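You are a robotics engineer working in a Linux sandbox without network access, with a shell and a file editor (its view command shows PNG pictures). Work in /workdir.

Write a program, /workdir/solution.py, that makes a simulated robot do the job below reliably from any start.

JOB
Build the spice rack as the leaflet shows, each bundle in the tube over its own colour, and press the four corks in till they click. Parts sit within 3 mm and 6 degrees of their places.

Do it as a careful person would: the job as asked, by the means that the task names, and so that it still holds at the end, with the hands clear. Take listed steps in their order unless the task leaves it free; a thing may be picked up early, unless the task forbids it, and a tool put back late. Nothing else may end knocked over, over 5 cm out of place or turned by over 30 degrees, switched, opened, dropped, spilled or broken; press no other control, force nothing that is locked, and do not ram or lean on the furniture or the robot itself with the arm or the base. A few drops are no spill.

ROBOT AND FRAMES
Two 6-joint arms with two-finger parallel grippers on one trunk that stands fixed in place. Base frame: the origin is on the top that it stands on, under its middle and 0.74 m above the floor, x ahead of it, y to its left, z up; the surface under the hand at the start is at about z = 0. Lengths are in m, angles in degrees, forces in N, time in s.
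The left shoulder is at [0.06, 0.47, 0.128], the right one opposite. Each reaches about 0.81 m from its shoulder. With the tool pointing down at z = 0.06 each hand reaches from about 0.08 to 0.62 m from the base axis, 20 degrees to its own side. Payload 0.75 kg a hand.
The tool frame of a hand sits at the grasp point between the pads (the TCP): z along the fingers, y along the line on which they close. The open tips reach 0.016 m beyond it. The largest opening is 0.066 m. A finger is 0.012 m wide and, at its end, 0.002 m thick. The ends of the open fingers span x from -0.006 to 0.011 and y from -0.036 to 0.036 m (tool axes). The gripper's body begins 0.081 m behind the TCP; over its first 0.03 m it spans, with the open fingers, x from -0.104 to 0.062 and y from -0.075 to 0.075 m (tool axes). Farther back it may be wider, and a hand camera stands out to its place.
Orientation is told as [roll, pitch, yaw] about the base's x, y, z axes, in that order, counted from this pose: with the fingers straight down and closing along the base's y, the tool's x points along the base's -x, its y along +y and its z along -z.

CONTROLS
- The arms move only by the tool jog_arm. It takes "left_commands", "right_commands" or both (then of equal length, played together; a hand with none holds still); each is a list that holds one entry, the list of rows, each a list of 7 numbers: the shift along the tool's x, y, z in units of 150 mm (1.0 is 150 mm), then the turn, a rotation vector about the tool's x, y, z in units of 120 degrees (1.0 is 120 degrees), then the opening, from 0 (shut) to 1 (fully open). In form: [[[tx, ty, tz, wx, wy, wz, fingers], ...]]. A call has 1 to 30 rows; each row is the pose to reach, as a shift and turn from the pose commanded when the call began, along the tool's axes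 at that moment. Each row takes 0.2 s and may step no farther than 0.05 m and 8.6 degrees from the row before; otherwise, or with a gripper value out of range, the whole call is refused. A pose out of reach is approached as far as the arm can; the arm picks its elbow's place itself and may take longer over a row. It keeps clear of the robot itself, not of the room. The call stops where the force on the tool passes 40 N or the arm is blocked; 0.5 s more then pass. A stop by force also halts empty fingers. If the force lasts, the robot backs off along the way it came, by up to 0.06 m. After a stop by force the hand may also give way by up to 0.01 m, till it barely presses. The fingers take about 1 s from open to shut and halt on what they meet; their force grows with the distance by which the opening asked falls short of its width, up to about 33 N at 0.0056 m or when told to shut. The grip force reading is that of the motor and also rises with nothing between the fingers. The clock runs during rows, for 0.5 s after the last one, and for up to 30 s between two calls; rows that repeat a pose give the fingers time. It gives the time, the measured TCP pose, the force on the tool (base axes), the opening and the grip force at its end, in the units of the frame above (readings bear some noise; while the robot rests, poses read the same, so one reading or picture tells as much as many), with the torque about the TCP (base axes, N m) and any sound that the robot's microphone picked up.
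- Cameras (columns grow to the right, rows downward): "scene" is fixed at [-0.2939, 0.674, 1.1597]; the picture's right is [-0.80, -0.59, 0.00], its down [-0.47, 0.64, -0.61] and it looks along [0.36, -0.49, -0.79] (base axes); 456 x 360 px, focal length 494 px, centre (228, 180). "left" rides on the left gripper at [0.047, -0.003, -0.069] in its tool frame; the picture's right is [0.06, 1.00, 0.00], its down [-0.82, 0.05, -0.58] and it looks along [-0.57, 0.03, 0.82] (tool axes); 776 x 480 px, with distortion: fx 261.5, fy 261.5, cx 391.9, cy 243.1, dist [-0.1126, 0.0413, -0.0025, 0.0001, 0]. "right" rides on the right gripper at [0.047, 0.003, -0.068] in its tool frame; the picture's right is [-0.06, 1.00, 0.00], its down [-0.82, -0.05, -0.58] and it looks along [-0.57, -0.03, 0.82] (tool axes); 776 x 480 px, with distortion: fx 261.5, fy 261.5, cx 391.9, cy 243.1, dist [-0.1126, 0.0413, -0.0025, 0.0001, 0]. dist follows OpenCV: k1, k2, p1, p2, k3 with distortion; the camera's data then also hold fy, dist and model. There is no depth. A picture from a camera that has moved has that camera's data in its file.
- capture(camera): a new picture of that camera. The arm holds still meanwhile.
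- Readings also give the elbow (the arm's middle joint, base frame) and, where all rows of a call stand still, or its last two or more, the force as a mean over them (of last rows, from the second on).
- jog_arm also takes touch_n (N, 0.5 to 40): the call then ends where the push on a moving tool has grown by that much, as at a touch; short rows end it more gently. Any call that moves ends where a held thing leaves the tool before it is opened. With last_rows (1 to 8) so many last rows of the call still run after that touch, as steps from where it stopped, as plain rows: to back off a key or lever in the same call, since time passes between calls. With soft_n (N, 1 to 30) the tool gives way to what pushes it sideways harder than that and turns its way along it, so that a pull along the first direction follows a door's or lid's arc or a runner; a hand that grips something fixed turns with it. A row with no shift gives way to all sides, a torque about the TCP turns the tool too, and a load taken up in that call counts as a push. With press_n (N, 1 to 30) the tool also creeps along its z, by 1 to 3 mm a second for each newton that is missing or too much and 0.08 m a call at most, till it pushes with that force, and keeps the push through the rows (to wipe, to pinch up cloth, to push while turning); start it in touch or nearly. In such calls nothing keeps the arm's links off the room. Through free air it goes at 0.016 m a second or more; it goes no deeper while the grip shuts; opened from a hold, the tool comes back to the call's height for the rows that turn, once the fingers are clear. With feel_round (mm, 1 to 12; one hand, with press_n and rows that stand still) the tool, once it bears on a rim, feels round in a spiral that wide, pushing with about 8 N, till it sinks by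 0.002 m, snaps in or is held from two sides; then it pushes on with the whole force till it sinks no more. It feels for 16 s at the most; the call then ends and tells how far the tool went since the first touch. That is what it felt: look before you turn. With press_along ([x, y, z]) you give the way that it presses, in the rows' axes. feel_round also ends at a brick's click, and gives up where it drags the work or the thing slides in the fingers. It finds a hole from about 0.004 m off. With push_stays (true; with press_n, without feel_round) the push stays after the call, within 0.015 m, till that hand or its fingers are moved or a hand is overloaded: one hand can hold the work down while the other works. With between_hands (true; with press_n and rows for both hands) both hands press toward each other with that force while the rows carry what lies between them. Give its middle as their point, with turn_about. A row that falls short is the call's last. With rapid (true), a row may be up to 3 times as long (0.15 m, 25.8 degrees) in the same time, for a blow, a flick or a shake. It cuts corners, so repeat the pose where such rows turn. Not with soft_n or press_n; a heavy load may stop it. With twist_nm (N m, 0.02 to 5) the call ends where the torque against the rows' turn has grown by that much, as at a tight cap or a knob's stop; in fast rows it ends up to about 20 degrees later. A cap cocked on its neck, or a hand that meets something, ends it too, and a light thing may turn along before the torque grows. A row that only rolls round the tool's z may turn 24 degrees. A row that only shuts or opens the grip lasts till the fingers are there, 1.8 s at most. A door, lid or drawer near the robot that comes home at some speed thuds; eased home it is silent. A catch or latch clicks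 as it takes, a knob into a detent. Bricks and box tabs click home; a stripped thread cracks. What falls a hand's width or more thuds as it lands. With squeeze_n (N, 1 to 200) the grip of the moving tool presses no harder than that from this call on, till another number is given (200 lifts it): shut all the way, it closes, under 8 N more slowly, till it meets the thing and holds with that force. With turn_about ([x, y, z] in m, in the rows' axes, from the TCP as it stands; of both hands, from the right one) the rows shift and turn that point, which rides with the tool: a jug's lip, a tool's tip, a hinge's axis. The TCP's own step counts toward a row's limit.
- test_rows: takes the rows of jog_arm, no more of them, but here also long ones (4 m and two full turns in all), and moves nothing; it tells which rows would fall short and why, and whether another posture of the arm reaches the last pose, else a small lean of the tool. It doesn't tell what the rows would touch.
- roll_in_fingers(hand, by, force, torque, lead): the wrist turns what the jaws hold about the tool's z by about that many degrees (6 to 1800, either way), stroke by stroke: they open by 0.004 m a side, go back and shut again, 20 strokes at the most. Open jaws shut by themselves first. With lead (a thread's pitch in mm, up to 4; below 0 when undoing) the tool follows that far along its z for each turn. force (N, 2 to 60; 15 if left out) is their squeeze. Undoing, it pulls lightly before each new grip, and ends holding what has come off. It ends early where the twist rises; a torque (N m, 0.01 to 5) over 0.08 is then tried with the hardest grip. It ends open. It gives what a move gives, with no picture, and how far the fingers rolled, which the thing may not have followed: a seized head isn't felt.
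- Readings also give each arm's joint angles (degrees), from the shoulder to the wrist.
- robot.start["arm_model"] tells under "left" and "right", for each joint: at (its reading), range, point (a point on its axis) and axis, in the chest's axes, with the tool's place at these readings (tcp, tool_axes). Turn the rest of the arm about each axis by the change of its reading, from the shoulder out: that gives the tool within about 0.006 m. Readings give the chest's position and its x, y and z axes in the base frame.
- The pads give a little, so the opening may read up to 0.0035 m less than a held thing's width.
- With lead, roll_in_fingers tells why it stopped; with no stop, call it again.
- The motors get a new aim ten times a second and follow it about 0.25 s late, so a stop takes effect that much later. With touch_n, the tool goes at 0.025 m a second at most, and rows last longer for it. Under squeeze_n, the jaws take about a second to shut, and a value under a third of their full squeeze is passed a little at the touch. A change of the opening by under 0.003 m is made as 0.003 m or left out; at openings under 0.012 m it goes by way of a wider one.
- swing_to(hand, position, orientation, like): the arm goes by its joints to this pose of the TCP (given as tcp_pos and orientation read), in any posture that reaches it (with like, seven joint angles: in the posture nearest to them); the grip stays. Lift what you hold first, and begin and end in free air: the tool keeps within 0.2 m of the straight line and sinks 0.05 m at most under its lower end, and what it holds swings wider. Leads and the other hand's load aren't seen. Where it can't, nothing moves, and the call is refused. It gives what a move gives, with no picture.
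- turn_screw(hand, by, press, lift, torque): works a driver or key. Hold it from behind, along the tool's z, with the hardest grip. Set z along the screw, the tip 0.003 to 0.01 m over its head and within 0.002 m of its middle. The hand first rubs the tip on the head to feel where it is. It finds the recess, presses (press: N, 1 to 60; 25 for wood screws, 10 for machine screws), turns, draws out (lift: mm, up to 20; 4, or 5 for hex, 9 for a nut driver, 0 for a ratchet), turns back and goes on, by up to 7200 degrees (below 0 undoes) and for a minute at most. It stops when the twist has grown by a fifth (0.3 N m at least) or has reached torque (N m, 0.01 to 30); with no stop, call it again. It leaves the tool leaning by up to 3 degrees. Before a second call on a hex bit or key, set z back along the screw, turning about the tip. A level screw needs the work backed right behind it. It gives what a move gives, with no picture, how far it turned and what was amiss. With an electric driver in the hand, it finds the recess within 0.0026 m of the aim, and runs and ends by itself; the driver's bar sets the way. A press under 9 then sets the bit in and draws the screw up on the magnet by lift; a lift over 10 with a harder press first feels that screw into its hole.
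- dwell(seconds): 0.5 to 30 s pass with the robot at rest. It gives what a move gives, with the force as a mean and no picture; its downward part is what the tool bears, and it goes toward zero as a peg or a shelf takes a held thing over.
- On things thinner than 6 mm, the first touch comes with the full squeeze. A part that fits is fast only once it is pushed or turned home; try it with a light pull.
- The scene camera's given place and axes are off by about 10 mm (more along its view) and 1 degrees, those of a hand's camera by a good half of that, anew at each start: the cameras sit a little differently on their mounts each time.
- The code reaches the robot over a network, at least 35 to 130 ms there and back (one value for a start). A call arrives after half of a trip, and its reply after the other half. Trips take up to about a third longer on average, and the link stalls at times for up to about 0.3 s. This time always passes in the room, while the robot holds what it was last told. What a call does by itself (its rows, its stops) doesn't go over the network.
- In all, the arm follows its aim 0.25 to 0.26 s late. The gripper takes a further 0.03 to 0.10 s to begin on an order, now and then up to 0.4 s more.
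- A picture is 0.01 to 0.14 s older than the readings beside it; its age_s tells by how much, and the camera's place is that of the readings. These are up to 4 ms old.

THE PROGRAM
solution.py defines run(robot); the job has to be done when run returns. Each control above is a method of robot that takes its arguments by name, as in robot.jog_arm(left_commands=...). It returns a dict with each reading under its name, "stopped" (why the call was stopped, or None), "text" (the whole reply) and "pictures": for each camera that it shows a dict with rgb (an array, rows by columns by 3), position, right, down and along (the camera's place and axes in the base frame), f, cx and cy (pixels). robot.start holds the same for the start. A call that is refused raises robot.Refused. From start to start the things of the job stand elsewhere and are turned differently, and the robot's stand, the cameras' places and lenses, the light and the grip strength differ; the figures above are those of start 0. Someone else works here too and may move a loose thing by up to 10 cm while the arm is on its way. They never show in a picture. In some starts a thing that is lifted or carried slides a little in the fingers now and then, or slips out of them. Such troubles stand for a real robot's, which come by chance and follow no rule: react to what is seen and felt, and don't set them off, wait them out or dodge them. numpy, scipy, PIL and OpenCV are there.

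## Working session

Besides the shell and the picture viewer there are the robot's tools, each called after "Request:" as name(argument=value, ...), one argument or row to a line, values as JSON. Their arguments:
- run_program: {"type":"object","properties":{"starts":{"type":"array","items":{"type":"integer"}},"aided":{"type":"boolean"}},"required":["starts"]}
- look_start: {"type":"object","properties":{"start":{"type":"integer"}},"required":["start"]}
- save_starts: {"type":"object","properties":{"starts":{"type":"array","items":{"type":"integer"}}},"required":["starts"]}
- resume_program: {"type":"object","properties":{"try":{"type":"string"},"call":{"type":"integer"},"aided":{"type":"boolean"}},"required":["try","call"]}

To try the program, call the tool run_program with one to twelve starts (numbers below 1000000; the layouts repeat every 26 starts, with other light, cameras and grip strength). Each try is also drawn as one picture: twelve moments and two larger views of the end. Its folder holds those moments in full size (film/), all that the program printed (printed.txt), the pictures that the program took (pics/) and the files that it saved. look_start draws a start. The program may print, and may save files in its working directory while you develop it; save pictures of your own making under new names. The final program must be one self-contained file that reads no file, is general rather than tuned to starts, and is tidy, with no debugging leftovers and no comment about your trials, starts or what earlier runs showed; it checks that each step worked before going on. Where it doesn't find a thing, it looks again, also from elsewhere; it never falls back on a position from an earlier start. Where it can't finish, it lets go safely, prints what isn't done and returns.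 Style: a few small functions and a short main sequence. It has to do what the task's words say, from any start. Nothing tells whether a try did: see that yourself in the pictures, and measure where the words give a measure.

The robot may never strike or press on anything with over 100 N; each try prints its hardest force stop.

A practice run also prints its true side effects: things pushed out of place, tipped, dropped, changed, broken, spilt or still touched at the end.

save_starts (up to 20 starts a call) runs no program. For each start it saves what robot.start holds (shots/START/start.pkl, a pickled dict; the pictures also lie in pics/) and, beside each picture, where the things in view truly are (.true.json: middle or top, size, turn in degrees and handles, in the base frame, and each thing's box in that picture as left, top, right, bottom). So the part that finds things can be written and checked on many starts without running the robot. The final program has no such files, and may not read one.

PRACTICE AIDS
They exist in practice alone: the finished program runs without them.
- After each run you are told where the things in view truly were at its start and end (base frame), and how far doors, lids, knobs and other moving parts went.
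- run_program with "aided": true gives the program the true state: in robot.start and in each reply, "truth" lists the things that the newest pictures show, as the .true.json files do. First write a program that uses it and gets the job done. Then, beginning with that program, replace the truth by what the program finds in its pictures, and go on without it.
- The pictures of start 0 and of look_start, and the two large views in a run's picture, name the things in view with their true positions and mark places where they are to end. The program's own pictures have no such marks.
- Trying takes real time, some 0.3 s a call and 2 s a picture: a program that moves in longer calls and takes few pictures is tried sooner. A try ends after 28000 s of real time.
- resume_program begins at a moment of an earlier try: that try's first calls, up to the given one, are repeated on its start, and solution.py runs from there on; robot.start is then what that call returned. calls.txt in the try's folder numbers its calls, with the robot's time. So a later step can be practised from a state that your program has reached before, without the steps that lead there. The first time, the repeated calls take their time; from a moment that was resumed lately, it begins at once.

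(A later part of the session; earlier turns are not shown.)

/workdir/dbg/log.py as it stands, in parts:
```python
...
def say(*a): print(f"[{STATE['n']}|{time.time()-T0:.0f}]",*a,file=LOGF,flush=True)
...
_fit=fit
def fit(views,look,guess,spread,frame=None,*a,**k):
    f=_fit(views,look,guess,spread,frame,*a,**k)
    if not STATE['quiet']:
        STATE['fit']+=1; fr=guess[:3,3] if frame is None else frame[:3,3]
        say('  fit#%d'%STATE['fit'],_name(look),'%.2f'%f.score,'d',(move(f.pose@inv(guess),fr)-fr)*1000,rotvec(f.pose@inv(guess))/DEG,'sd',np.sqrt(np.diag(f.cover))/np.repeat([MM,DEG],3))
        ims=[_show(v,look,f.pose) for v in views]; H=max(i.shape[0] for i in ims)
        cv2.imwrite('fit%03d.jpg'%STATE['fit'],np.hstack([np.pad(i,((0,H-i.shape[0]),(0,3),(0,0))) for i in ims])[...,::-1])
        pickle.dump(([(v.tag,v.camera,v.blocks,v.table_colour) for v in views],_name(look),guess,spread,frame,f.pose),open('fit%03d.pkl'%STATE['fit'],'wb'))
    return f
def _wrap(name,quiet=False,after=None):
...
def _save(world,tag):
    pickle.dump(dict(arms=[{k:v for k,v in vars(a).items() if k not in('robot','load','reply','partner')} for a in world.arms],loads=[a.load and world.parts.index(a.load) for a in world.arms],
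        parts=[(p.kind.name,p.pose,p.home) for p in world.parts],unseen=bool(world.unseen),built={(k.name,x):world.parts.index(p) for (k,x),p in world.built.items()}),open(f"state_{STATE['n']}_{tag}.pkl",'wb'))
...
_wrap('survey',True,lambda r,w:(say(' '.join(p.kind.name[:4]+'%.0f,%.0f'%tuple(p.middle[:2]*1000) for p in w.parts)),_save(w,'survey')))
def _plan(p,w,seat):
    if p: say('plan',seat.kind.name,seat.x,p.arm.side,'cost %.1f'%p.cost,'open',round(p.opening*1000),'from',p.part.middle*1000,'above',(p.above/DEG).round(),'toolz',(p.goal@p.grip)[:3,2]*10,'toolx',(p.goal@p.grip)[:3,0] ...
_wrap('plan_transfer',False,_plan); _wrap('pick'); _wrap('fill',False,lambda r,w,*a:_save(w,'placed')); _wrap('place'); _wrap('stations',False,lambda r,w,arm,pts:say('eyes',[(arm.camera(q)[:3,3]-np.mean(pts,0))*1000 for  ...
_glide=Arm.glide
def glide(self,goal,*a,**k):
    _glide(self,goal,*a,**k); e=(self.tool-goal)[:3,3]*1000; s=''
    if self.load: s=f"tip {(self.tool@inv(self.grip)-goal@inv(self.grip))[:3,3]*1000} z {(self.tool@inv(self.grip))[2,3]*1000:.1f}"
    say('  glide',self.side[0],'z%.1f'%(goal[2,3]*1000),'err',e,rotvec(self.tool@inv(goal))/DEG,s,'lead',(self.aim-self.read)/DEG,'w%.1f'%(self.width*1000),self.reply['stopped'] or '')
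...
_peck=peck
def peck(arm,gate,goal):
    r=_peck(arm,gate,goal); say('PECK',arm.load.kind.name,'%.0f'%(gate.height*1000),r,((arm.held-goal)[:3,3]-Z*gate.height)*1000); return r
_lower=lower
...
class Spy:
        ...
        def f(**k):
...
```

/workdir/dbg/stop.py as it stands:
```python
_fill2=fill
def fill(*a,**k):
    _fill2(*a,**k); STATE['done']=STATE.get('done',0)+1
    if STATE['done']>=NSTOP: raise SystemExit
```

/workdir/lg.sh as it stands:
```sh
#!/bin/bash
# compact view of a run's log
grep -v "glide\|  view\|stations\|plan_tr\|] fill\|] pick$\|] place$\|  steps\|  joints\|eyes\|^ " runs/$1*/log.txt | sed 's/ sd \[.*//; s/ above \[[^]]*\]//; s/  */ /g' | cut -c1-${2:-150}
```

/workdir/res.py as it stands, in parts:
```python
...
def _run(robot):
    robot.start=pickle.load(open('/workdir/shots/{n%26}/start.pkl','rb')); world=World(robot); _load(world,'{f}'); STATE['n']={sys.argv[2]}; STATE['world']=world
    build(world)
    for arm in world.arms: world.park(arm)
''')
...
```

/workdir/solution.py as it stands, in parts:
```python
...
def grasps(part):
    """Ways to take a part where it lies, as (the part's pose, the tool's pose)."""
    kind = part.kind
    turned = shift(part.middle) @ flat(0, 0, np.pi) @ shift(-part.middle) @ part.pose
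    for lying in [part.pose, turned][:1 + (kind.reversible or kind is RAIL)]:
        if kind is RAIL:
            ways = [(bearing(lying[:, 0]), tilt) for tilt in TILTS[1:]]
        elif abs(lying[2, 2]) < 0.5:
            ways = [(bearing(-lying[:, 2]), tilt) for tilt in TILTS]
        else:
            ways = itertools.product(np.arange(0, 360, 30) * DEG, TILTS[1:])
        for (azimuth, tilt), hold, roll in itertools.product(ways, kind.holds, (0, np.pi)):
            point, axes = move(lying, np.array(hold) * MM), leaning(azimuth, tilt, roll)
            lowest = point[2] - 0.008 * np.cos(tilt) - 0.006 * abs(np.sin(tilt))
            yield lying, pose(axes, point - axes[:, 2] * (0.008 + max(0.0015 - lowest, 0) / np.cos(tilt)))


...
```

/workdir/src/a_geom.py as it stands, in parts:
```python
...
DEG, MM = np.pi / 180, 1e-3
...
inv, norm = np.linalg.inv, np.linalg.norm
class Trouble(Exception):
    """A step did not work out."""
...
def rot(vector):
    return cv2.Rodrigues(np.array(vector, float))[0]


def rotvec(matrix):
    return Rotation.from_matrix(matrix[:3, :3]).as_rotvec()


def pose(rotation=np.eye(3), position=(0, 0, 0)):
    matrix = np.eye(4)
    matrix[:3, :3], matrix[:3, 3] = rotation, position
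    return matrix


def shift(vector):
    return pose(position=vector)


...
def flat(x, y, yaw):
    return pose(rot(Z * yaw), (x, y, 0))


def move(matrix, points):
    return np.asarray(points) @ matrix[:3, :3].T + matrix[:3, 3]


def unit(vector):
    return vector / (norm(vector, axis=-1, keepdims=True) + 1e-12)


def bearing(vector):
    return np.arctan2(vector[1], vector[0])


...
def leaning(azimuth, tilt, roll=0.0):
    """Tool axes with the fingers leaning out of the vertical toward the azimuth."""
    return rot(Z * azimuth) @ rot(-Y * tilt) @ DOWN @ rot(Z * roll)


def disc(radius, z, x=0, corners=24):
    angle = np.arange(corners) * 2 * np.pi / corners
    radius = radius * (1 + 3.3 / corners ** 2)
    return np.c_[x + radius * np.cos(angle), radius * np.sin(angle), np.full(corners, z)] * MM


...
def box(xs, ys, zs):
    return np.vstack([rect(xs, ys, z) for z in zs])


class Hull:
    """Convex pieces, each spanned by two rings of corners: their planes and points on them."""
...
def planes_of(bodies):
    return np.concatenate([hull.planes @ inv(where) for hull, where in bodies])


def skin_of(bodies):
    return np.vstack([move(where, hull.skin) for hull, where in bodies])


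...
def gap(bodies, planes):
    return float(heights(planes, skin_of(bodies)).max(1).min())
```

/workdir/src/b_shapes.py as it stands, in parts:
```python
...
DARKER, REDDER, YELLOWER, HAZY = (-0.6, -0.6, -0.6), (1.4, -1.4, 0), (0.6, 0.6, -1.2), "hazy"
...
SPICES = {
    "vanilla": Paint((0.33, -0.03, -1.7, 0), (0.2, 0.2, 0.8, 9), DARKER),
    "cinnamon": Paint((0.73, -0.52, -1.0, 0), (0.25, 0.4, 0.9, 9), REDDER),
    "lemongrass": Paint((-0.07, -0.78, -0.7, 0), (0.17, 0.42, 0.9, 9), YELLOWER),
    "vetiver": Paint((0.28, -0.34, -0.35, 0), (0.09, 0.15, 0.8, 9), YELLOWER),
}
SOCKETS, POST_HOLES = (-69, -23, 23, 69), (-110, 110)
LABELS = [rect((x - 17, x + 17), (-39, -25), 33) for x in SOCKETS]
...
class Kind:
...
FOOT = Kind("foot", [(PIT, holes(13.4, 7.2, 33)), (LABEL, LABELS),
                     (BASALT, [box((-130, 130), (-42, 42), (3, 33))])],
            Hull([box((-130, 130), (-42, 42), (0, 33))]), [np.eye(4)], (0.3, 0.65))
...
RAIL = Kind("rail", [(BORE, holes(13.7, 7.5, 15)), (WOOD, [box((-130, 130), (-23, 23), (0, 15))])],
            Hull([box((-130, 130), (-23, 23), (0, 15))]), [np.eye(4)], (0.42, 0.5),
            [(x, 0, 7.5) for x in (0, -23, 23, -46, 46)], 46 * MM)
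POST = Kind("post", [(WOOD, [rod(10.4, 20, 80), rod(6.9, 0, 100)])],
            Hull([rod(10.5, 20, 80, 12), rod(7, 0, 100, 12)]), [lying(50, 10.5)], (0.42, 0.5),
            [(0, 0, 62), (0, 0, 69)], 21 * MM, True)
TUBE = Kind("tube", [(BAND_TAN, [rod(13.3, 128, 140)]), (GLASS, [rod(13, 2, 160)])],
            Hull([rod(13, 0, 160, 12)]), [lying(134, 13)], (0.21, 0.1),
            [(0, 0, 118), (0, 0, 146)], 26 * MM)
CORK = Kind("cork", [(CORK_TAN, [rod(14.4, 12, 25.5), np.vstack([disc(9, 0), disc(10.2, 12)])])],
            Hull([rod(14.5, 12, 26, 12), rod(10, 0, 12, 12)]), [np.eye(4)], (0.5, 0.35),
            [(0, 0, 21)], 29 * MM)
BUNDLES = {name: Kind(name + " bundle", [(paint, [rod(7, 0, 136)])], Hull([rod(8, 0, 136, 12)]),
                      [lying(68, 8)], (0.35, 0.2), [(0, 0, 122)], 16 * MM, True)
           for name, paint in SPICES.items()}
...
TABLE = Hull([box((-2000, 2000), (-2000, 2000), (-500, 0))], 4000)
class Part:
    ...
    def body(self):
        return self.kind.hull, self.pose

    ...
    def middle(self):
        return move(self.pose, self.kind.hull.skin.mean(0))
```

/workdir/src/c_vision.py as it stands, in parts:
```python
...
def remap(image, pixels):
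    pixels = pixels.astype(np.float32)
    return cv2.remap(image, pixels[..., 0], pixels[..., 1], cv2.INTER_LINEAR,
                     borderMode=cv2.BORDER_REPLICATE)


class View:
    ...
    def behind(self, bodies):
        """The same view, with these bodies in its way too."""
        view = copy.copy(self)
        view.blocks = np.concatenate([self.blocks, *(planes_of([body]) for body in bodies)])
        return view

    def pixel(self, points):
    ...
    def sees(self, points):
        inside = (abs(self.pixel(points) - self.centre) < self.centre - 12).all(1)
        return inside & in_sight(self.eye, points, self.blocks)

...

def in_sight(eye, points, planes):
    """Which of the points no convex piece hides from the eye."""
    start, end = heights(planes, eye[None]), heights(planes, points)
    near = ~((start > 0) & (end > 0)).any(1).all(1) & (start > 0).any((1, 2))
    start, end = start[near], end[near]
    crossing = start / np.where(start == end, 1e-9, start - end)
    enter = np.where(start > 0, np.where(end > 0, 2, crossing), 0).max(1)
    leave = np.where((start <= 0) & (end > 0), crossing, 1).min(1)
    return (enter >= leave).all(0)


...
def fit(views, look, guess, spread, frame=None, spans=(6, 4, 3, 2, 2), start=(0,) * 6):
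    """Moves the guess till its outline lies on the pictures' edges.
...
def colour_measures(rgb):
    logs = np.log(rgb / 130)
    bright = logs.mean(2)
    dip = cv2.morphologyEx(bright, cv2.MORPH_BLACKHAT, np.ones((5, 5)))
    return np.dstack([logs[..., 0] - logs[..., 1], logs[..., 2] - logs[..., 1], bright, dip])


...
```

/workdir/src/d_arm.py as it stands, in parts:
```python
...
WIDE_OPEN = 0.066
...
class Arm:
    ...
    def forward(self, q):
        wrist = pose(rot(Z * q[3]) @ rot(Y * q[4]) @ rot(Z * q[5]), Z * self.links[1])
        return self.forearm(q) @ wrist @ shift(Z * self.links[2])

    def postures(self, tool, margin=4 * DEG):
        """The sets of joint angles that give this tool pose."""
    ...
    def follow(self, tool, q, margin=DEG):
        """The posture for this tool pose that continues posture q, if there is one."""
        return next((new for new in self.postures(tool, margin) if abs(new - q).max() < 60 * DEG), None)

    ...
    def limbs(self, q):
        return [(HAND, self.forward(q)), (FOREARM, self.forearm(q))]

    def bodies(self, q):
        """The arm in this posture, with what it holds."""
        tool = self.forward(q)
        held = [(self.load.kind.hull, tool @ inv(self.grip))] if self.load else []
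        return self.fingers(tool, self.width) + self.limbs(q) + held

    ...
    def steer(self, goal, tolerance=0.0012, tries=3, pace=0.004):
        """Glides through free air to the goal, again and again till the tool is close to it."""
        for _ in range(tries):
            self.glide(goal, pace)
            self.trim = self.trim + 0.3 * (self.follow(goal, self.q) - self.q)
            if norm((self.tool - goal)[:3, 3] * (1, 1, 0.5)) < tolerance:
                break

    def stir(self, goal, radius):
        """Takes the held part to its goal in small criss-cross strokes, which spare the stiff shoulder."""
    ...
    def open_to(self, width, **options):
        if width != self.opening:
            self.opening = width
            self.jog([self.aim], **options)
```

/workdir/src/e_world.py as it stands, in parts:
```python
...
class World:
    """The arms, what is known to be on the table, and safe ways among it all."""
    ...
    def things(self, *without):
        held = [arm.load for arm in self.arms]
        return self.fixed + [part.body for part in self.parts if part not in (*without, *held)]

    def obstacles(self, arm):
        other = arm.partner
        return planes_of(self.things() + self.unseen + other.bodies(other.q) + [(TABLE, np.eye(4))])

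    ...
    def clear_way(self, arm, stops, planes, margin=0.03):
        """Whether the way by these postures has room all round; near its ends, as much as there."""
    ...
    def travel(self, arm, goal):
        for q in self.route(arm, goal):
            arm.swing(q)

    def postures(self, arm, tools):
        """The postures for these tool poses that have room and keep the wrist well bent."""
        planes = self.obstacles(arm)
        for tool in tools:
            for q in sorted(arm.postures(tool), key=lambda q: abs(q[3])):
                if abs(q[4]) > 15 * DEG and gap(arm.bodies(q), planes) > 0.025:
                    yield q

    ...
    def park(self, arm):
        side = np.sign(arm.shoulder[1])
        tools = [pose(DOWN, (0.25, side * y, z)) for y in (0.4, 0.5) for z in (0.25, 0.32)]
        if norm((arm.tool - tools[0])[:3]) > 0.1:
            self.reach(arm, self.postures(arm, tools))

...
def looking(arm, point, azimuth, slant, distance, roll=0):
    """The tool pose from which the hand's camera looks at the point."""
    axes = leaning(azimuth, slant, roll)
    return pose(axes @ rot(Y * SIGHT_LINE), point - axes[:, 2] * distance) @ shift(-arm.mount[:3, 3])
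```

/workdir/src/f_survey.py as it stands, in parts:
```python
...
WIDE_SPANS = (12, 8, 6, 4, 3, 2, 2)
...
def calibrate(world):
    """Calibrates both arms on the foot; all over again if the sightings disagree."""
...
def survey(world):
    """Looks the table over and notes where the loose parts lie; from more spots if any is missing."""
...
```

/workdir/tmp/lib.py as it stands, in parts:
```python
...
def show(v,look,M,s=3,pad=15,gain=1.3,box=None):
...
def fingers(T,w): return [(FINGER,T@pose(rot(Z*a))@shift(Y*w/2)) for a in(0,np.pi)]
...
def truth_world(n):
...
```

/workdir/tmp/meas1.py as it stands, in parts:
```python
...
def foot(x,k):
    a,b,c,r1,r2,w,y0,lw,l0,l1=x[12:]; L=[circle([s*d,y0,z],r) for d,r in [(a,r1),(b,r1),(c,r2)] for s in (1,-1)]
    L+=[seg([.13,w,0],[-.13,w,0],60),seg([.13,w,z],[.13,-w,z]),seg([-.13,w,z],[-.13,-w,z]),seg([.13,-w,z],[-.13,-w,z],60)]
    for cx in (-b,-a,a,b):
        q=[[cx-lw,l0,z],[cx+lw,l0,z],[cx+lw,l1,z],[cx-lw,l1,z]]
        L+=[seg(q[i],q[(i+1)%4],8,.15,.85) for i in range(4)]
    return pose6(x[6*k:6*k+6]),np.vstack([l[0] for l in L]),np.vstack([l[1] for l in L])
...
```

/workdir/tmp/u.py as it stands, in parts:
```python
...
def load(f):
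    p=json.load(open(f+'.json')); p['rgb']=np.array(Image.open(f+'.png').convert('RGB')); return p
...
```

```bash
cd /workdir; cat > src/g_plan.py <<'E'


# ---------------------------------------------------------------- planning a transfer

# A seat, in mm in the foot's frame: where along it the part goes, the height at which it is
# let go, the height at which it ends, and the heights of the rims that it has to pass.
Seat = namedtuple("Seat", "kind x release home gates")
# A plan: the part's pose as taken, the tool in the part's frame, the fingers' opening, the
# posture above the part, the part's pose when let go, and its seat (None: on the table).
Plan = namedtuple("Plan", "cost arm part lying grip opening above goal seat", defaults=(None, None))
TILTS = np.array([-20, 0, 15, 30, 45]) * DEG
RISE, HOVER, BACK_OFF = 0.06, 0.03, 0.035
EASY = 7


def cheapest(plans):
    return min(filter(None, plans), key=lambda plan: plan.cost, default=None)


def grasps(part, holds):
    """Ways to take a part where it lies, as (the part's pose, the tool's pose)."""
    kind = part.kind
    turned = shift(part.middle) @ flat(0, 0, np.pi) @ shift(-part.middle) @ part.pose
    for lying in [part.pose, turned][:1 + kind.reversible]:
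        if kind is RAIL:
            ways = [(bearing(lying[:, 0]), tilt) for tilt in TILTS[1:]]
        elif abs(lying[2, 2]) < 0.5:
            ways = [(bearing(-lying[:, 2]), tilt) for tilt in TILTS]
        else:
            ways = itertools.product(np.arange(0, 360, 30) * DEG, TILTS[1:])
        for (azimuth, tilt), hold, roll in itertools.product(ways, holds, (0, np.pi)):
            point, axes = move(lying, hold), leaning(azimuth, tilt, roll)
            lowest = point[2] - 0.008 * np.cos(tilt) - 0.006 * abs(np.sin(tilt))
            yield lying, pose(axes, point - axes[:, 2] * (0.008 + max(0.0015 - lowest, 0) / np.cos(tilt)))


def strain(arm, tools):
    """The easiest way to pass through these tool poses without a change of posture: cost, postures."""
    options = [(np.inf, None)]
    for q in arm.postures(tools[0]):
        path = [q]
        for tool in tools[1:]:
            path.append(None if path[-1] is None else arm.follow(tool, path[-1], 4 * DEG))
        if path[-1] is not None and abs(np.array(path)[:, 4]).min() > 14 * DEG:
            qs = np.array(path) / DEG
            limit = np.minimum(qs - arm.limits[0] / DEG, arm.limits[1] / DEG - qs).min()
            cost = sum(max(0, 1 - have / want) * 4 for have, want in
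                       ((limit, 12), (abs(qs[:, 4]).min(), 35), (qs[:, 2].min(), 45)))
            options.append((cost + abs(qs[:, 3]).max() / 150, path))
    return min(options, key=lambda option: option[0])


def crowding(arm, path, opening, planes):
    """A cost for how close the open fingers and the arm come to things in these postures."""
    with_table = np.concatenate([planes, planes_of([(TABLE, np.eye(4))])])
    room = min(min(gap(arm.fingers(arm.forward(q), opening), planes), gap(arm.limbs(q), with_table) - 0.01)
               for q in path)
    return np.interp(room / MM, (-3, 0, 2, 4, 7, 12), (30, 12, 5, 2, 0.7, 0), left=np.inf)


def pick_options(world, part, holds):
    """The ways to pick the part up, as plans that have no goal yet."""
    planes, options = planes_of(world.things(part)), []
    for arm, (lying, tool) in itertools.product(world.arms, list(grasps(part, holds))):
        cost, path = strain(arm, [shift(Z * RISE) @ tool, tool])
        if path:
            crowd, opening = min((crowding(arm, path[1:], part.kind.width + spare, planes) + 0.016 / spare,
                                  part.kind.width + spare) for spare in (0.006, 0.01, 0.016))
            cost += crowd + norm((tool[:3, 3] - part.middle)[:2]) / 0.03 * (part.kind is RAIL)
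            options.append(Plan(cost, arm, part, lying, inv(lying) @ tool, opening, path[0]))
    return sorted((option for option in options if option.cost < np.inf), key=lambda option: option.cost)


def release_opening(kind):
    return kind.width + 0.008


def way_in(grip, goal, entry):
    """The tool's poses over the goal, at it and backed off from it."""
    tool = goal @ grip
    return [shift(Z * (entry + HOVER)) @ tool, tool, tool @ shift(-Z * BACK_OFF)]


def best_plan(world, options, goals, entry):
    """The cheapest of the options together with one of the goals, if any can be done."""
    best, trials = None, []
    for option, goal in itertools.product(options, goals):
        cost, path = strain(option.arm, way_in(option.grip, goal, entry))
        if path:
            trials.append((option.cost + cost + 2 * max((goal @ option.grip)[2, 2], 0), option, goal, path))
    for cost, option, goal, path in sorted(trials, key=lambda trial: trial[0]):
        if best and cost >= best.cost:
            break
        planes = planes_of(world.things(option.part))
        cost += crowding(option.arm, path, release_opening(option.part.kind), planes)
        if cost < (best.cost if best else np.inf):
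            best = option._replace(cost=cost, goal=goal)
    return best


def gate_heights(seat):
    """How far above its place of release the part meets each rim."""
    return [(gate - seat.release) * MM for gate in seat.gates]


def plan_seating(world, part, seat):
    """The best way to bring the part straight to the seat."""
    place = world.foot.pose @ shift(np.array([seat.x, 0, seat.release]) * MM)
    goals = [place @ flat(0, 0, turn * DEG) for turn in range(0, 360, 180 if seat.kind is RAIL else 15)]
    options = pick_options(world, part, np.array(seat.kind.holds) * MM)
    plan = best_plan(world, options[:100], goals, gate_heights(seat)[0])
    return plan and plan._replace(seat=seat)


def free_spots(world, part):
    """Poses on the table for the part, the roomiest first."""
    def room(where):
        return min(gap([(part.kind.hull, where)], planes), 0.09) - 0.02 * norm(where[:3] - part.pose[:3])

    planes, centred = planes_of(world.things(part)), shift(-part.middle * (1, 1, 0)) @ part.pose
    spots = [flat(x, y, turn * DEG) @ centred for x in (0.2, 0.26, 0.32, 0.38, 0.44)
             for y in np.linspace(-0.48, 0.48, 17) for turn in range(0, 360, 45)]
    return sorted((spot for spot in spots if room(spot) > -0.02), key=room, reverse=True)


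def plan_shifting(world, part, seat):
    """The best way to lay the part somewhere else, at the cost of the harder of the two transfers."""
    skin, plans = part.kind.hull.skin, []
    along = np.linspace(0.1, 0.9, 5)[:, None] * Z * skin[:, 2].max()
    options = pick_options(world, part, along if skin[:, 2].max() > 0.05 else np.array(part.kind.holds) * MM)
    trial = copy.copy(world)
    for spot in free_spots(world, part)[:400]:
        lying = [option for option in options if option.lying is part.pose][:30]
        if plan := best_plan(world, lying, [spot], RISE - HOVER):
            shifted = Part(part.kind, spot)
            trial.parts = [shifted if other is part else other for other in world.parts]
            onward = plan_seating(trial, shifted, seat)
            plans.append(onward and plan._replace(cost=max(plan.cost, onward.cost + 2) + 1))
            if len(plans) >= 25 or onward and onward.cost < 4 and plan.cost < options[0].cost + 2:
                break
    return cheapest(plans)


def plan_next(world, seats):
    """The easiest transfer toward filling one of these seats; by way of the table where that is easier."""
    pairs = [(part, seat) for seat in seats for part in world.parts if part.kind is seat.kind and not part.home]
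    best = cheapest(plan_seating(world, *pair) for pair in pairs)
    for pair in pairs:
        if not best or best.cost > EASY:
            best = cheapest([best, plan_shifting(world, *pair)])
    if not best:
        raise Trouble(f"no {seats[0].kind.name} can be taken")
    return best
E
python - <<'E'
s=open('/workdir/src/b_shapes.py').read()
s=s.replace("[(x, 0, 7.5) for x in (0, -23, 23, -46, 46)], 46 * MM)","[(x, 0, 7.5) for x in (0, -23, 23, -46, 46)], 46 * MM, True)")
s=s.replace("(0.21, 0.1),","(0.21, 0.05),")
open('/workdir/src/b_shapes.py','w').write(s)
E
cat > src/i_job.py <<'E'


# ---------------------------------------------------------------- the job

def bundle_order(world):
    """The bundles in the order of the colours that the foot's labels show."""
    colours = []
    for label in LABELS:
        spots = [(view, move(found.pose, (label + 3 * label.mean(0)) / 4)) for view, _, found in world.sightings]
        colours.append(np.median([colour_measures(remap(view.rgb, view.pixel(points)[None]))[0, :, :2]
                                  for view, points in spots if view.sees(points).all()], (0, 1)))
    unlikeness = [[norm(colour - paint.mean[:2]) for paint in SPICES.values()] for colour in colours]
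    return [list(BUNDLES.values())[i] for i in linear_sum_assignment(unlikeness)[1]]


def leaflet_steps(world):
    """The seats, step by step. The tubes go in from the far end, so that none is in the next one's way."""
    tubes = [part.middle for part in world.parts if part.kind is TUBE]
    arm = min(world.arms, key=lambda arm: norm(arm.shoulder - tubes, axis=1).sum())
    far_first = sorted(SOCKETS, key=lambda x: -norm(move(world.foot.pose, X * x * MM) - arm.shoulder))
    return [[Seat(POST, x, 13, 13, (33,)) for x in POST_HOLES],
            [Seat(RAIL, 0, 93, 93, (113,))],
            *([Seat(TUBE, x, 13, 13, (108, 33))] for x in far_first),
            [Seat(kind, x, 70, 16, (173,)) for kind, x in zip(bundle_order(world), SOCKETS)],
            [Seat(CORK, x, 163, 161, (173,)) for x in SOCKETS]]
E
cd tmp; cat > seq.py <<'E'
from lib import *
bundle_order=lambda w:list(BUNDLES.values())
for n in map(int,sys.argv[1:]):
    w=truth_world(n); t0=time.time(); out=[]
    for seats in leaflet_steps(w):
        while seats and len(out)<30:
            try: p=plan_next(w,seats)
            except Trouble: out.append('NONE'); break
            tl=p.goal@p.grip; p.part.pose=p.goal
            if p.seat:
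                out.append(f"{p.part.kind.name[0]}{p.arm.side[0]}{p.cost:.0f}"); seats.remove(p.seat); p.part.home=True; p.part.pose=shift(Z*(p.seat.home-p.seat.release)*MM)@p.goal
            else: out.append(f"({p.arm.side[0]}{p.cost:.0f}>{p.part.middle[0]*100:.0f},{p.part.middle[1]*100:.0f})")
    print(n,*out,f'{time.time()-t0:.0f}s',flush=True)
E
export OMP_NUM_THREADS=1 OPENBLAS_NUM_THREADS=1; (timeout 560 python seq.py $(seq 0 12) > o1.txt 2>&1 &) ; timeout 560 python seq.py $(seq 13 25) > o2.txt 2>&1; while pgrep -f seq.py >/dev/null; do sleep 2; done; cat o1.txt o2.txt
```

```text
Traceback (most recent call last):
  File "/workdir/tmp/seq.py", line 5, in <module>
    for seats in leaflet_steps(w):
                 ~~~~~~~~~~~~~^^^
  File "/workdir/src/i_job.py", line 24, in leaflet_steps
    [Seat(kind, x, 70, 16, (173,)) for kind, x in zip(bundle_order(world), SOCKETS)],
                                                      ~~~~~~~~~~~~^^^^^^^
  File "/workdir/src/i_job.py", line 10, in bundle_order
    colours.append(np.median([colour_measures(remap(view.rgb, view.pixel(points)[None]))[0, :, :2]
                   ~~~~~~~~~^^^^^^^^^^^^^^^^^^^^^^^^^^^^^^^^^^^^^^^^^^^^^^^^^^^^^^^^^^^^^^^^^^^^^^
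numpy.exceptions.AxisError: axis 1 is out of bounds for array of dimension 1
Traceback (most recent call last):
  File "/workdir/tmp/seq.py", line 5, in <module>
    for seats in leaflet_steps(w):
                 ~~~~~~~~~~~~~^^^
  File "/workdir/src/i_job.py", line 24, in leaflet_steps
    [Seat(kind, x, 70, 16, (173,)) for kind, x in zip(bundle_order(world), SOCKETS)],
                                                      ~~~~~~~~~~~~^^^^^^^
  File "/workdir/src/i_job.py", line 10, in bundle_order
    colours.append(np.median([colour_measures(remap(view.rgb, view.pixel(points)[None]))[0, :, :2]
                   ~~~~~~~~~^^^^^^^^^^^^^^^^^^^^^^^^^^^^^^^^^^^^^^^^^^^^^^^^^^^^^^^^^^^^^^^^^^^^^^
numpy.exceptions.AxisError: axis 1 is out of bounds for array of dimension 1
```

```bash
cd /workdir/tmp; sed -i 's/^bundle_order=/import lib; lib.bundle_order=/' seq.py; cat > par.sh <<'E'
#!/bin/bash
# par.sh script: runs it over the 26 layouts on two cores
export OMP_NUM_THREADS=1 OPENBLAS_NUM_THREADS=1
timeout 560 python $1 $(seq 0 12) > o1.txt 2>&1 &
timeout 560 python $1 $(seq 13 25) > o2.txt 2>&1; wait; tail -n 14 o1.txt o2.txt | cut -c1-220
E
chmod +x par.sh; ./par.sh seq.py
```

```text
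==> o1.txt <==
0 pl1 pr2 rl1 tr5 tr2 tr3 tr3 vr2 lr3 cr5 (r5>20,6) vl2 cl2 cr2 cl3 (r7>26,-18) cl4 51s
1 pl1 pr2 rl1 tr3 tr3 (r5>32,-48) tr1 (r4>32,-48) tr1 vr2 vr2 cr4 lr6 cl2 cl2 cr2 cr2 40s
2 pl1 pr2 rl2 tr3 tr3 tr1 (l4>32,30) tl1 vr2 vr2 lr2 (r11>32,-18) cr2 cr2 cl2 cl2 cr3 51s
3 pl1 pr3 rl1 tr5 tr2 (r5>20,-24) tr2 (r6>20,18) tl3 vr2 vr2 lr3 (r4>32,-30) cr1 cr2 cl2 cr2 cr3 49s
4 pr1 pl2 rl6 tr2 tr2 tr1 tr3 vr2 vr3 cr3 lr2 cr2 cr2 cl2 cr3 60s
5 pl1 pr2 rl1 tr4 tr5 (r4>44,-48) tr1 (r4>44,-48) tr1 vr2 vr2 (r5>20,-30) cr2 (r5>26,-30) lr2 cr2 cr2 cr3 (l8>32,24) cl2 36s
6 pr1 pl2 rl2 tr1 tr2 tr5 (r4>20,-24) tr1 vr2 vr3 cr3 lr2 cr2 cr2 cl2 cl3 55s
7 pl1 pr1 rl2 tr2 tr2 tr1 (r4>20,-18) tr1 vr2 cr2 lr2 vr2 cl2 cr2 cl2 cr3 50s
8 pl1 pr1 rr1 tr3 tr1 tr2 tr3 vr2 vr2 lr3 cr5 cr2 cl2 cl3 cr3 18s
9 pl1 pr2 rl3 tr6 tr6 tr4 tr5 vr2 vr2 lr7 (r5>32,-18) cr2 cr2 cr3 cr3 cl3 31s
10 pr1 pl1 rl4 tr2 tr2 tr4 tr5 vr1 vr2 lr3 cr5 cr2 cl2 cr2 cl3 36s
11 pl1 pr2 rl1 tr2 (r5>44,-48) tr2 (r5>44,-48) tr2 (r4>44,-48) tr1 vr2 vr2 (r5>20,-24) cr2 (r5>32,-24) lr2 cr2 cr2 cl2 cr3 37s
12 pl1 pr2 rl2 tr2 tr3 tr3 (r4>44,-48) tr1 vr2 vr2 lr4 (r5>32,-24) cr2 cl2 cl2 cr2 cr2 36s

==> o2.txt <==
13 pl1 pr1 rl1 tr4 tr5 (r4>44,-48) tr1 (r4>44,-48) tr1 vr2 vr2 lr5 (r5>32,-24) cr2 cl2 cr2 cr2 cl4 46s
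14 pl1 pr3 rl3 tr6 tr2 tr4 (r4>44,-42) tr1 lr2 vr2 cr3 (r6>32,-24) vl3 cl2 cl2 cr2 (r6>32,-12) cl3 77s
15 pr1 pl2 rl2 tr2 tr3 tr5 tr1 vr2 cr2 lr2 vr2 cr2 cl2 cl2 cr2 45s
16 pl1 pr1 rl2 tr5 tr5 tr2 tr2 vr2 vr2 lr2 cr4 cl2 cr2 cr2 cr3 48s
17 pr1 pl1 rl1 tr2 tr5 tr2 (r4>44,-42) tr1 vr2 lr2 vr2 cr2 cr2 cl2 cl2 cr3 57s
18 pl1 pr1 rl1 tr1 tr2 tr3 tr4 vr2 lr2 cr2 vr2 cl2 cr2 cl3 cr3 27s
19 pl1 pr1 rl1 tr2 tr3 (r5>20,-18) tr2 (r4>20,-18) tr1 vr2 vr2 lr3 (r5>32,-24) cr2 cl2 cr2 cl3 cr3 34s
20 pl1 pr1 rl2 tr2 tr2 tr2 tr3 vr2 cr2 vr2 lr2 cl2 cl2 cr2 cr3 32s
21 pl1 pr2 rl1 tr3 tr5 tr2 NONE cr2 lr2 vr2 vr2 cl1 cr3 cr3 cr5 17s
22 pl2 pr2 rl1 tr3 tr4 tr5 tr1 vr2 vr2 lr3 cr3 cr2 cl2 cl2 cr3 37s
23 pl1 pr2 rl1 tr3 tr3 tr2 tr5 vr1 vr2 cr2 lr2 cl2 cl2 cr3 cr3 46s
24 pr1 pl1 rl1 tl3 tr5 tr2 (r4>44,-48) tr1 vr2 vr2 lr3 (r5>32,-24) cr2 cr2 cl2 cr2 cl3 32s
25 pl1 pr1 rl2 tr3 tr3 tr5 (r5>20,-18) tr2 vr2 vr2 cr3 lr3 cl2 cr2 cr2 cl4 32s
```

```bash
cd /workdir; cat > src/h_work.py <<'E'


# ---------------------------------------------------------------- watching the other hand

def lookouts(world, arm, rims, body, swept):
    """Two postures, clear of the swept bodies, from which the arm sees the rims and the body."""
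    def clarity(q):
        camera = arm.camera(q - arm.errors[:6])
        own = np.concatenate([blocks, planes_of(arm.fingers(arm.forward(q), WIDE_OPEN))])
        seen = [(in_frame(camera, points) & in_sight(camera[:3, 3], points, planes)).mean() for points, planes in
                ((ring, np.concatenate([own, planes_of([body])])), *((half, own) for half in halves))]
        ray = camera[:3, 3] - centre
        return seen[0] * (seen[1] * seen[2]) ** 0.5 / norm(ray) ** 0.5 \
            * (1 - abs(q[3]) / 15) * (1.3 - abs(unit(ray)[2] - 0.65))

    def worth(pair):
        (a, azimuth_a, clarity_a), (b, azimuth_b, clarity_b) = pair
        return clarity_a * clarity_b * min(abs(np.sin(azimuth_a - azimuth_b)), 0.9) / (10 + abs(a - b).sum())

    other, skin, options = arm.partner, skin_of([body]), []
    halves = np.array_split(skin[np.argsort(skin[:, 2])][::len(skin) // 40 + 1], 2)
    ring = np.vstack([point + disc(17, z, 0, 8) for point in rims for z in (1, 12)])
    blocks = planes_of(world.things() + other.bodies(other.q)[:4])
    centre = (np.mean(rims, 0) + skin.mean(0)) / 2
    distance = 0.13 + 0.5 * norm(np.vstack([skin, rims]) - centre, axis=1).max()
    for azimuth in np.arange(0, 360, 15) * DEG:
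        tools = [looking(arm, centre, azimuth, slant * DEG, distance + more, roll)
                 for slant in (35, 45, 55, 65) for more in (0, 0.04, 0.09, 0.15) for roll in (0, np.pi)]
        here = [(q, azimuth, clarity(q)) for q in world.postures(arm, tools, swept)]
        options += sorted(here, key=lambda option: -option[2])[:4]
    pairs = [(a[0], b[0]) for a, b in sorted(itertools.combinations(options, 2), key=worth, reverse=True)]
    if not pairs:
        raise Trouble("there is nowhere to watch from")
    planes = world.obstacles(arm)
    return next((pair for pair in pairs[:25] if world.clear_way(arm, pair, planes)), pairs[0])


def anchored(world, view):
    """The view, with its camera's pose put right by how it shows the foot."""
    held = [(arm.load.kind.hull, arm.held) for arm in world.arms if arm.load]
    found = fit([view.behind(world.things(world.foot) + held)], FOOT.look, world.foot.pose,
                (1.5, 1.5, 1.5, 0.4, 0.4, 0.4), shift(view.eye))
    if found.score > FOOT.sure[1]:
        view.camera = world.foot.pose @ inv(found.pose) @ view.camera
        view.eye = view.camera[:3, 3]
    return view


def watch(world, arm, postures):
    views = []
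    arm.open_to(WIDE_OPEN)
    for q in sorted(postures, key=lambda q: abs(q - arm.q).sum()):
        if abs(q - arm.q).max() > 2 * DEG:
            world.travel(arm, q)
        views.append(world.view(arm))
    return [anchored(world, view) for view in views]


def in_air(look):
    """The look of a part against any background."""
    return [(paint._replace(edge=None) if paint.edge in (REDDER, YELLOWER) else paint, pieces)
            for paint, pieces in look]


def measure_held(world, arm, views):
    """Finds how the part sits in the fingers."""
    kind = arm.load.kind
    views, fits = [view.behind(world.things()) for view in views], []
    for swivel in (0, 3, -3, 6, -6, 10, -10, 15, -15):
        guess = arm.tool @ pose(rot(Y * swivel * DEG)) @ inv(arm.grip)
        fits.append(fit(views, in_air(kind.look), guess, (3, 2, 3, 2, 4, 2), arm.tool, WIDE_SPANS[1:]))
        found = max(fits, key=lambda one: one.score)
        if found.score > 0.75:
            break
    if found.score < kind.sure[1]:
        raise Trouble(f"the {kind.name} cannot be made out in the fingers")
    arm.grip = inv(found.pose) @ arm.tool


def rims_of(world, seat):
    """The first rims that the seat's part meets, as (the part that has it, its point on that part)."""
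    if seat.kind is POST:
        return [(world.foot, np.array([seat.x, 0, 33]) * MM)]
    if seat.kind is RAIL:
        return [(world.built[POST, x], Z * 0.1) for x in POST_HOLES]
    if seat.kind is TUBE:
        rail = world.built[RAIL, 0]
        return [(rail, np.array([seat.x * np.sign(rail.pose[:, 0] @ world.foot.pose[:, 0]), 0, 15]) * MM)]
    return [(world.built[TUBE, seat.x], Z * 0.16)]


def measure_seat(world, arm, views, seat, goal):
    """The goal, put right by where the pictures show the rims."""
    rims = []
    for guide, point in rims_of(world, seat):
        clear = [view.behind([(arm.load.kind.hull, arm.held), *world.things(guide)]) for view in views]
        sway = 0.4 if guide.kind is FOOT else 1
        seen = fit(clear, guide.kind.look, guide.pose, (2, 2, 1.5, sway, sway, 0.5), shift(move(guide.pose, point)))
        if seen.score < guide.kind.sure[1]:
            raise Trouble(f"the {guide.kind.name} is no longer where it stood")
        rims.append(move(seen.pose, point))
    turn = np.arctan(np.tan(bearing(rims[1] - rims[0]) - bearing(goal[:, 0]))) if len(rims) > 1 else 0
    return pose(rot(Z * turn) @ goal[:3, :3], np.mean(rims, 0) - Z * gate_heights(seat)[0])


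# ---------------------------------------------------------------- picking and placing

def check_hold(arm):
    if not -0.0055 < arm.width - arm.load.kind.width < 0.003:
        raise Trouble(f"the {arm.load.kind.name} is not in the fingers")


def pick(world, plan):
    arm, part = plan.arm, plan.part
    world.park(arm.partner)
    arm.open_to(WIDE_OPEN)
    world.travel(arm, plan.above)
    view = world.view(arm).behind(world.things(part))
    part.pose, score, _ = fit([view], part.kind.look, plan.lying, (3, 3, 0.3, 0.1, 0.1, 2), shift(part.middle))
    if score < part.kind.sure[1]:
        raise Trouble(f"the {part.kind.name} is no longer where it lay")
    grasp = part.pose @ plan.grip
    arm.open_to(plan.opening)
    arm.steer(shift(Z * 0.03) @ grasp, 0.0012, pace=0.008)
    arm.steer(grasp, 0.0015, 2)
    arm.open_to(0, squeeze_n=200)
    arm.load, arm.grip = part, inv(part.pose) @ shift(Z * (arm.tool - grasp)[2, 3]) @ grasp
    check_hold(arm)
    arm.glide(shift(Z * RISE) @ grasp)
    check_hold(arm)


def tool_over(arm, goal, height):
    return shift(Z * height) @ goal @ arm.grip


def carry(world, arm, goal, entry):
    path = strain(arm, way_in(arm.grip, goal, entry))[1]
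    if not path:
        raise Trouble(f"the {arm.side} arm cannot bring the {arm.load.kind.name} there")
    world.travel(arm, path[0])
    check_hold(arm)
    return path


def let_go(arm, where):
    arm.open_to(release_opening(arm.load.kind))
    arm.load.pose, arm.load = where, None
    arm.glide(arm.tool @ shift(-Z * BACK_OFF))
    arm.glide(shift(Z * 0.03) @ arm.tool)


def lay_down(world, arm, goal):
    carry(world, arm, goal, RISE - HOVER)
    arm.steer(tool_over(arm, goal, 0.012), 0.002, pace=0.006)
    arm.glide(tool_over(arm, goal, -0.001), 0.002)
    let_go(arm, goal)


def lower(arm, goal, height):
    """Lowers the part to this height over its goal. Tells whether it got there."""
    while (now := (arm.held - goal)[2, 3]) > max(height, 0) + 0.002:
        target = max(now - 0.012, height)
        arm.glide(tool_over(arm, goal, target), 0.003)
        if (arm.held - goal)[2, 3] > max(target, 0) + 0.6 * (now - target):
            return False
    return True


def peck(arm, goal, height):
    """One try, with a light touch, at the rim this far over the goal. Tells whether the part went in."""
    arm.steer(tool_over(arm, goal, height + 0.005), tries=2)
    arm.stir(shift(Z * (height - 0.004)) @ goal, 0.004)
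    return (arm.held - goal)[2, 3] < height - 0.0022


def descend(arm, goal, heights):
    """Eases the part down through the rims at these heights. Tells whether it got to its goal."""
    return all(any(peck(arm, goal, height) for _ in range(1 + 2 * (height < heights[0])))
               and lower(arm, goal, max(below, -0.002))
               for height, below in zip(heights, [*np.add(heights[1:], 0.008), -1]))


def insert(world, arm, seat, goal):
    """Brings the held part into its seat; where it lands on a rim, lifts it and measures anew."""
    heights, spots = gate_heights(seat), None
    swept = [body for q in carry(world, arm, goal, heights[0]) for body in arm.bodies(q)]
    rims = [move(guide.pose, point) for guide, point in rims_of(world, seat)]
    for attempt in range(12):
        arm.steer(tool_over(arm, goal, heights[0] + 0.014), 0.002)
        check_hold(arm)
        spots = spots or lookouts(world, arm.partner, rims, (seat.kind.hull, arm.held), swept)
        views = watch(world, arm.partner, spots)
        measure_held(world, arm, views)
        goal = measure_seat(world, arm, views, seat, goal)
        if descend(arm, goal, heights):
            measure_held(world, arm, watch(world, arm.partner, spots))
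            if abs((arm.held - goal)[2, 3]) < 0.003:
                return goal, spots
        arm.glide(shift(Z * (heights[0] + 0.008 - (arm.held - goal)[2, 3])) @ arm.tool, 0.004)
    raise Trouble(f"the {seat.kind.name} does not go in")


def place(world, plan):
    arm, part, seat = plan.arm, plan.part, plan.seat
    goal, spots = insert(world, arm, seat, plan.goal)
    let_go(arm, shift(Z * (seat.home - seat.release) * MM) @ goal)
    views = [view.behind(world.things(part, *(guide for guide, _ in rims_of(world, seat) if guide.kind is TUBE)))
             for view in watch(world, arm.partner, spots)]
    fit(views, in_air(part.kind.look), part.pose, (2, 2, 2, 2, 2, 1), shift(part.middle))
    part.home, world.built[seat.kind, seat.x] = True, part


def transfer(world, plan):
    pick(world, plan)
    if plan.seat:
        place(world, plan)
    else:
        lay_down(world, plan.arm, plan.goal)
E
cat >> src/i_job.py <<'E'


def clear_site(world, steps):
    """Lays aside what the hands could hardly take once the rack stands."""
    site = copy.copy(world)
    site.parts = [part for part in world.parts if part.home] + [Part(SITE, world.foot.pose)]
    seats = {seat.kind: seat for step in steps[2:] for seat in step}
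    for part in world.parts:
        if part.kind in seats and not part.home and norm(part.middle - world.foot.middle) < 0.25:
            easiest = cheapest(pick_options(site, part, anywhere(part.kind)))
            if not easiest or easiest.cost > EASY:
                if plan := plan_shifting(world, part, seats[part.kind]):
                    transfer(world, plan)


def build(world, steps):
    for step in steps:
        while seats := [seat for seat in step if (seat.kind, seat.x) not in world.built]:
            transfer(world, plan_next(world, seats))


def run(robot):
    world = World(robot)
    calibrate(world)
    survey(world)
    steps = leaflet_steps(world)
    clear_site(world, steps)
    build(world, steps)
    for arm in world.arms:
        world.park(arm)
E
python - <<'E'
def sub(f,a,b):
    s=open(f).read(); assert a in s,(f,a); open(f,'w').write(s.replace(a,b))
sub('src/g_plan.py','''    skin, plans = part.kind.hull.skin, []
    along = np.linspace(0.1, 0.9, 5)[:, None] * Z * skin[:, 2].max()
    options = pick_options(world, part, along if skin[:, 2].max() > 0.05 else np.array(part.kind.holds) * MM)
    trial = copy.copy(world)
    for spot in free_spots(world, part)[:400]:
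        lying = [option for option in options if option.lying is part.pose][:30]
        if plan := best_plan(world, lying, [spot], RISE - HOVER):
''','''    options = [option for option in pick_options(world, part, anywhere(part.kind)) if option.lying is part.pose]
    trial, plans = copy.copy(world), []
    for spot in free_spots(world, part)[:400] if options else ():
        if plan := best_plan(world, options[:30], [spot], RISE - HOVER):
''')
sub('src/g_plan.py','''def grasps(part, holds):''','''def anywhere(kind):
    """The points to take a part by if it only has to go elsewhere on the table."""
    length = kind.hull.skin[:, 2].max() / MM
    return np.outer(np.linspace(0.1, 0.9, 5), Z * length) if length > 50 else kind.holds


def grasps(part, holds):''')
sub('src/g_plan.py','move(lying, hold), leaning','move(lying, np.array(hold) * MM), leaning')
sub('src/g_plan.py','pick_options(world, part, np.array(seat.kind.holds) * MM)','pick_options(world, part, seat.kind.holds)')
sub('src/b_shapes.py','KIT = [','SITE = Kind("rack", [], Hull([box((-130, 130), (-23, 23), (0, 108)), box((-84, 84), (-15, 15), (0, 187))]), [], ())\nKIT = [')
sub('src/e_world.py','''    def postures(self, arm, tools):
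        """The postures for these tool poses that have room and keep the wrist well bent."""
        planes = self.obstacles(arm)''','''    def postures(self, arm, tools, avoid=()):
        """The postures for these tool poses that have room and keep the wrist well bent."""
        planes = self.obstacles(arm, avoid)''')
sub('src/e_world.py','''    def obstacles(self, arm):
        other = arm.partner
        return planes_of(self.things() + self.unseen + other.bodies(other.q) + [(TABLE, np.eye(4))])''','''    def obstacles(self, arm, avoid=()):
        other = arm.partner
        return planes_of([*self.things(), *self.unseen, *other.bodies(other.q), *avoid, (TABLE, np.eye(4))])''')
sub('src/c_vision.py','def in_sight(','''def in_frame(camera, points):
    local = move(inv(camera), points)
    return (abs(local[:, :2]) < local[:, 2:] * (1.3, 0.85)).all(1)


def in_sight(''')
sub('dbg/log.py','''def _plan(p,w,seat):
    if p: say('plan',seat.kind.name,seat.x,''','''def _plan(w,p):
    say('plan',p.part.kind.name,p.seat.x if p.seat else 'TABLE %s'%(p.goal[:2,3]*1000).round(),''')
sub('dbg/log.py','''_wrap('plan_transfer',False,_plan); _wrap('pick'); _wrap('fill',False,lambda r,w,*a:_save(w,'placed')); _wrap('place'); _wrap('stations',False,lambda r,w,arm,pts:say''','''_transfer=transfer
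def transfer(w,p):
    _plan(w,p)
    try: _transfer(w,p)
    except Trouble as e: say('TROUBLE',e); raise
    _save(w,'placed'); STATE['done']=STATE.get('done',0)+1
    if STATE['done']>=globals().get('NSTOP',99): raise SystemExit
_wrap('lookouts',False,lambda r,w,arm,pts,*a:say''')
sub('dbg/log.py','''def peck(arm,gate,goal):
    r=_peck(arm,gate,goal); say('PECK',arm.load.kind.name,'%.0f'%(gate.height*1000),r,((arm.held-goal)[:3,3]-Z*gate.height)*1000); return r''','''def peck(arm,goal,h):
    r=_peck(arm,goal,h); say('PECK',arm.load.kind.name,'%.0f'%(h*1000),r,((arm.held-goal)[:3,3]-Z*h)*1000); return r
_mh=measure_held
def measure_held(world,arm,views):
    g=arm.held; STATE['quiet']+=1; STATE['fits']=[]
    try: _mh(world,arm,views)
    finally:
        STATE['quiet']-=1; a=max(STATE['fits'],key=lambda a:a[0].score); _logfit(*a[:3],g,a[4],None,' '.join('%.0f'%(a[0].score*100) for a in STATE['fits']))''')
sub('dbg/log.py','''    f=_fit(views,look,guess,spread,frame,*a,**k)
    if not STATE['quiet']:
''','''    f=_fit(views,look,guess,spread,frame,*a,**k)
    if 'fits' in STATE: STATE['fits']=STATE['fits'][-12:]+[(f,views,look,guess,spread,frame)]
    if not STATE['quiet']: _logfit(f,views,look,guess,spread,frame)
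    return f
def _logfit(f,views,look,guess,spread,frame,note=''):
    if 1:
''')
sub('dbg/log.py',"rotvec(f.pose@inv(guess))/DEG,'sd'","rotvec(f.pose@inv(guess))/DEG,note,'sd'")
sub('dbg/log.py',"""STATE['fit'],'wb'))
    return f""","""STATE['fit'],'wb'))""")
sub('res.py','''    build(world)
''','''    globals()['bundle_order']=lambda w:list(BUNDLES.values())
    build(world,leaflet_steps(world))
''')
E
rm dbg/stop.py; sed -i 's/] fill\\|/lookouts\\|/' lg.sh; python res.py 029 222; sed -i 's/for gate/for gate/' src/h_work.py; echo "NSTOP=10" > dbg/n10.py;  python res.py 029 222 n10
```

```text
1461 lines
/workdir/runs/029_start5/state_222_placed.pkl
1464 lines
/workdir/runs/029_start5/state_222_placed.pkl
```

Request:
resume_program(
  try="029_start5",
  call=222,
  aided=true,
)

```text
start 5: the program ran to its end; ended at 583 s after 158 calls; force stops 0; side effects: none; picture: runs/033_start5/film.png
truly, at the start (base frame, m): basalt foot middle [0.298, -0.024, 0.017], turned -90.0 degrees; rack post middle [0.222, 0.263, 0.011], turned 19.0 degrees; rack post middle [0.231, -0.408, 0.011], turned -127.0 degrees; rack rail middle [0.328, 0.302, 0.008], turned 78.0 degrees; spice tube middle [0.215, -0.28, 0.013], turned 90.0 degrees; spice tube middle [0.215, -0.24, 0.013], turned 90.0 degrees; spice tube middle [0.2, -0.191, 0.013], turned 92.0 degrees; spice tube middle [0.395, -0.28, 0.013], turned 90.0 degrees; vanilla bundle middle [0.194, -0.326, 0.008], turned 82.0 degrees; cinnamon bundle middle [0.378, -0.2, 0.008], turned 91.0 degrees; lemongrass bundle middle [0.385, -0.236, 0.008], turned 88.0 degrees; vetiver bundle middle [0.384, -0.334, 0.008], turned 85.0 degrees; tube cork middle [0.32, -0.427, 0.013], turned 164.0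 degrees; tube cork middle [0.49, -0.339, 0.013], turned 28.0 degrees; tube cork middle [0.404, 0.051, 0.013], turned 105.0 degrees; tube cork middle [0.213, 0.012, 0.013], turned -54.0 degrees
truly, at the end (base frame, m): basalt foot middle [0.298, -0.024, 0.017], turned -90.0 degrees; rack post middle [0.297, 0.087, 0.063], turned 24.0 degrees; rack post middle [0.299, -0.133, 0.063], turned -2.0 degrees; rack rail middle [0.298, -0.023, 0.101], turned -89.0 degrees; spice tube middle [0.298, -0.001, 0.093], turned 121.0 degrees; spice tube middle [0.298, -0.047, 0.093], turned -149.0 degrees; spice tube middle [0.198, -0.202, 0.013], turned 91.0 degrees; spice tube middle [0.297, 0.046, 0.093], turned 126.0 degrees; vanilla bundle middle [0.194, -0.326, 0.008], turned 82.0 degrees; cinnamon bundle middle [0.378, -0.2, 0.008], turned 91.0 degrees; lemongrass bundle middle [0.385, -0.236, 0.008], turned 88.0 degrees; vetiver bundle middle [0.384, -0.334, 0.008], turned 85.0 degrees; tube cork middle [0.32, -0.427, 0.013], turned 164.0 degrees; tube cork middle [0.49, -0.339, 0.013], turned 28.0 degrees; tube cork middle [0.404, 0.051, 0.013], turned 105.0 degrees; tube cork middle [0.213, 0.012, 0.013], turned -54.0 degrees
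the {arm.load.kind.name} is not in the fingers")
<run_path>.Trouble: the tube is not in the fingers
```

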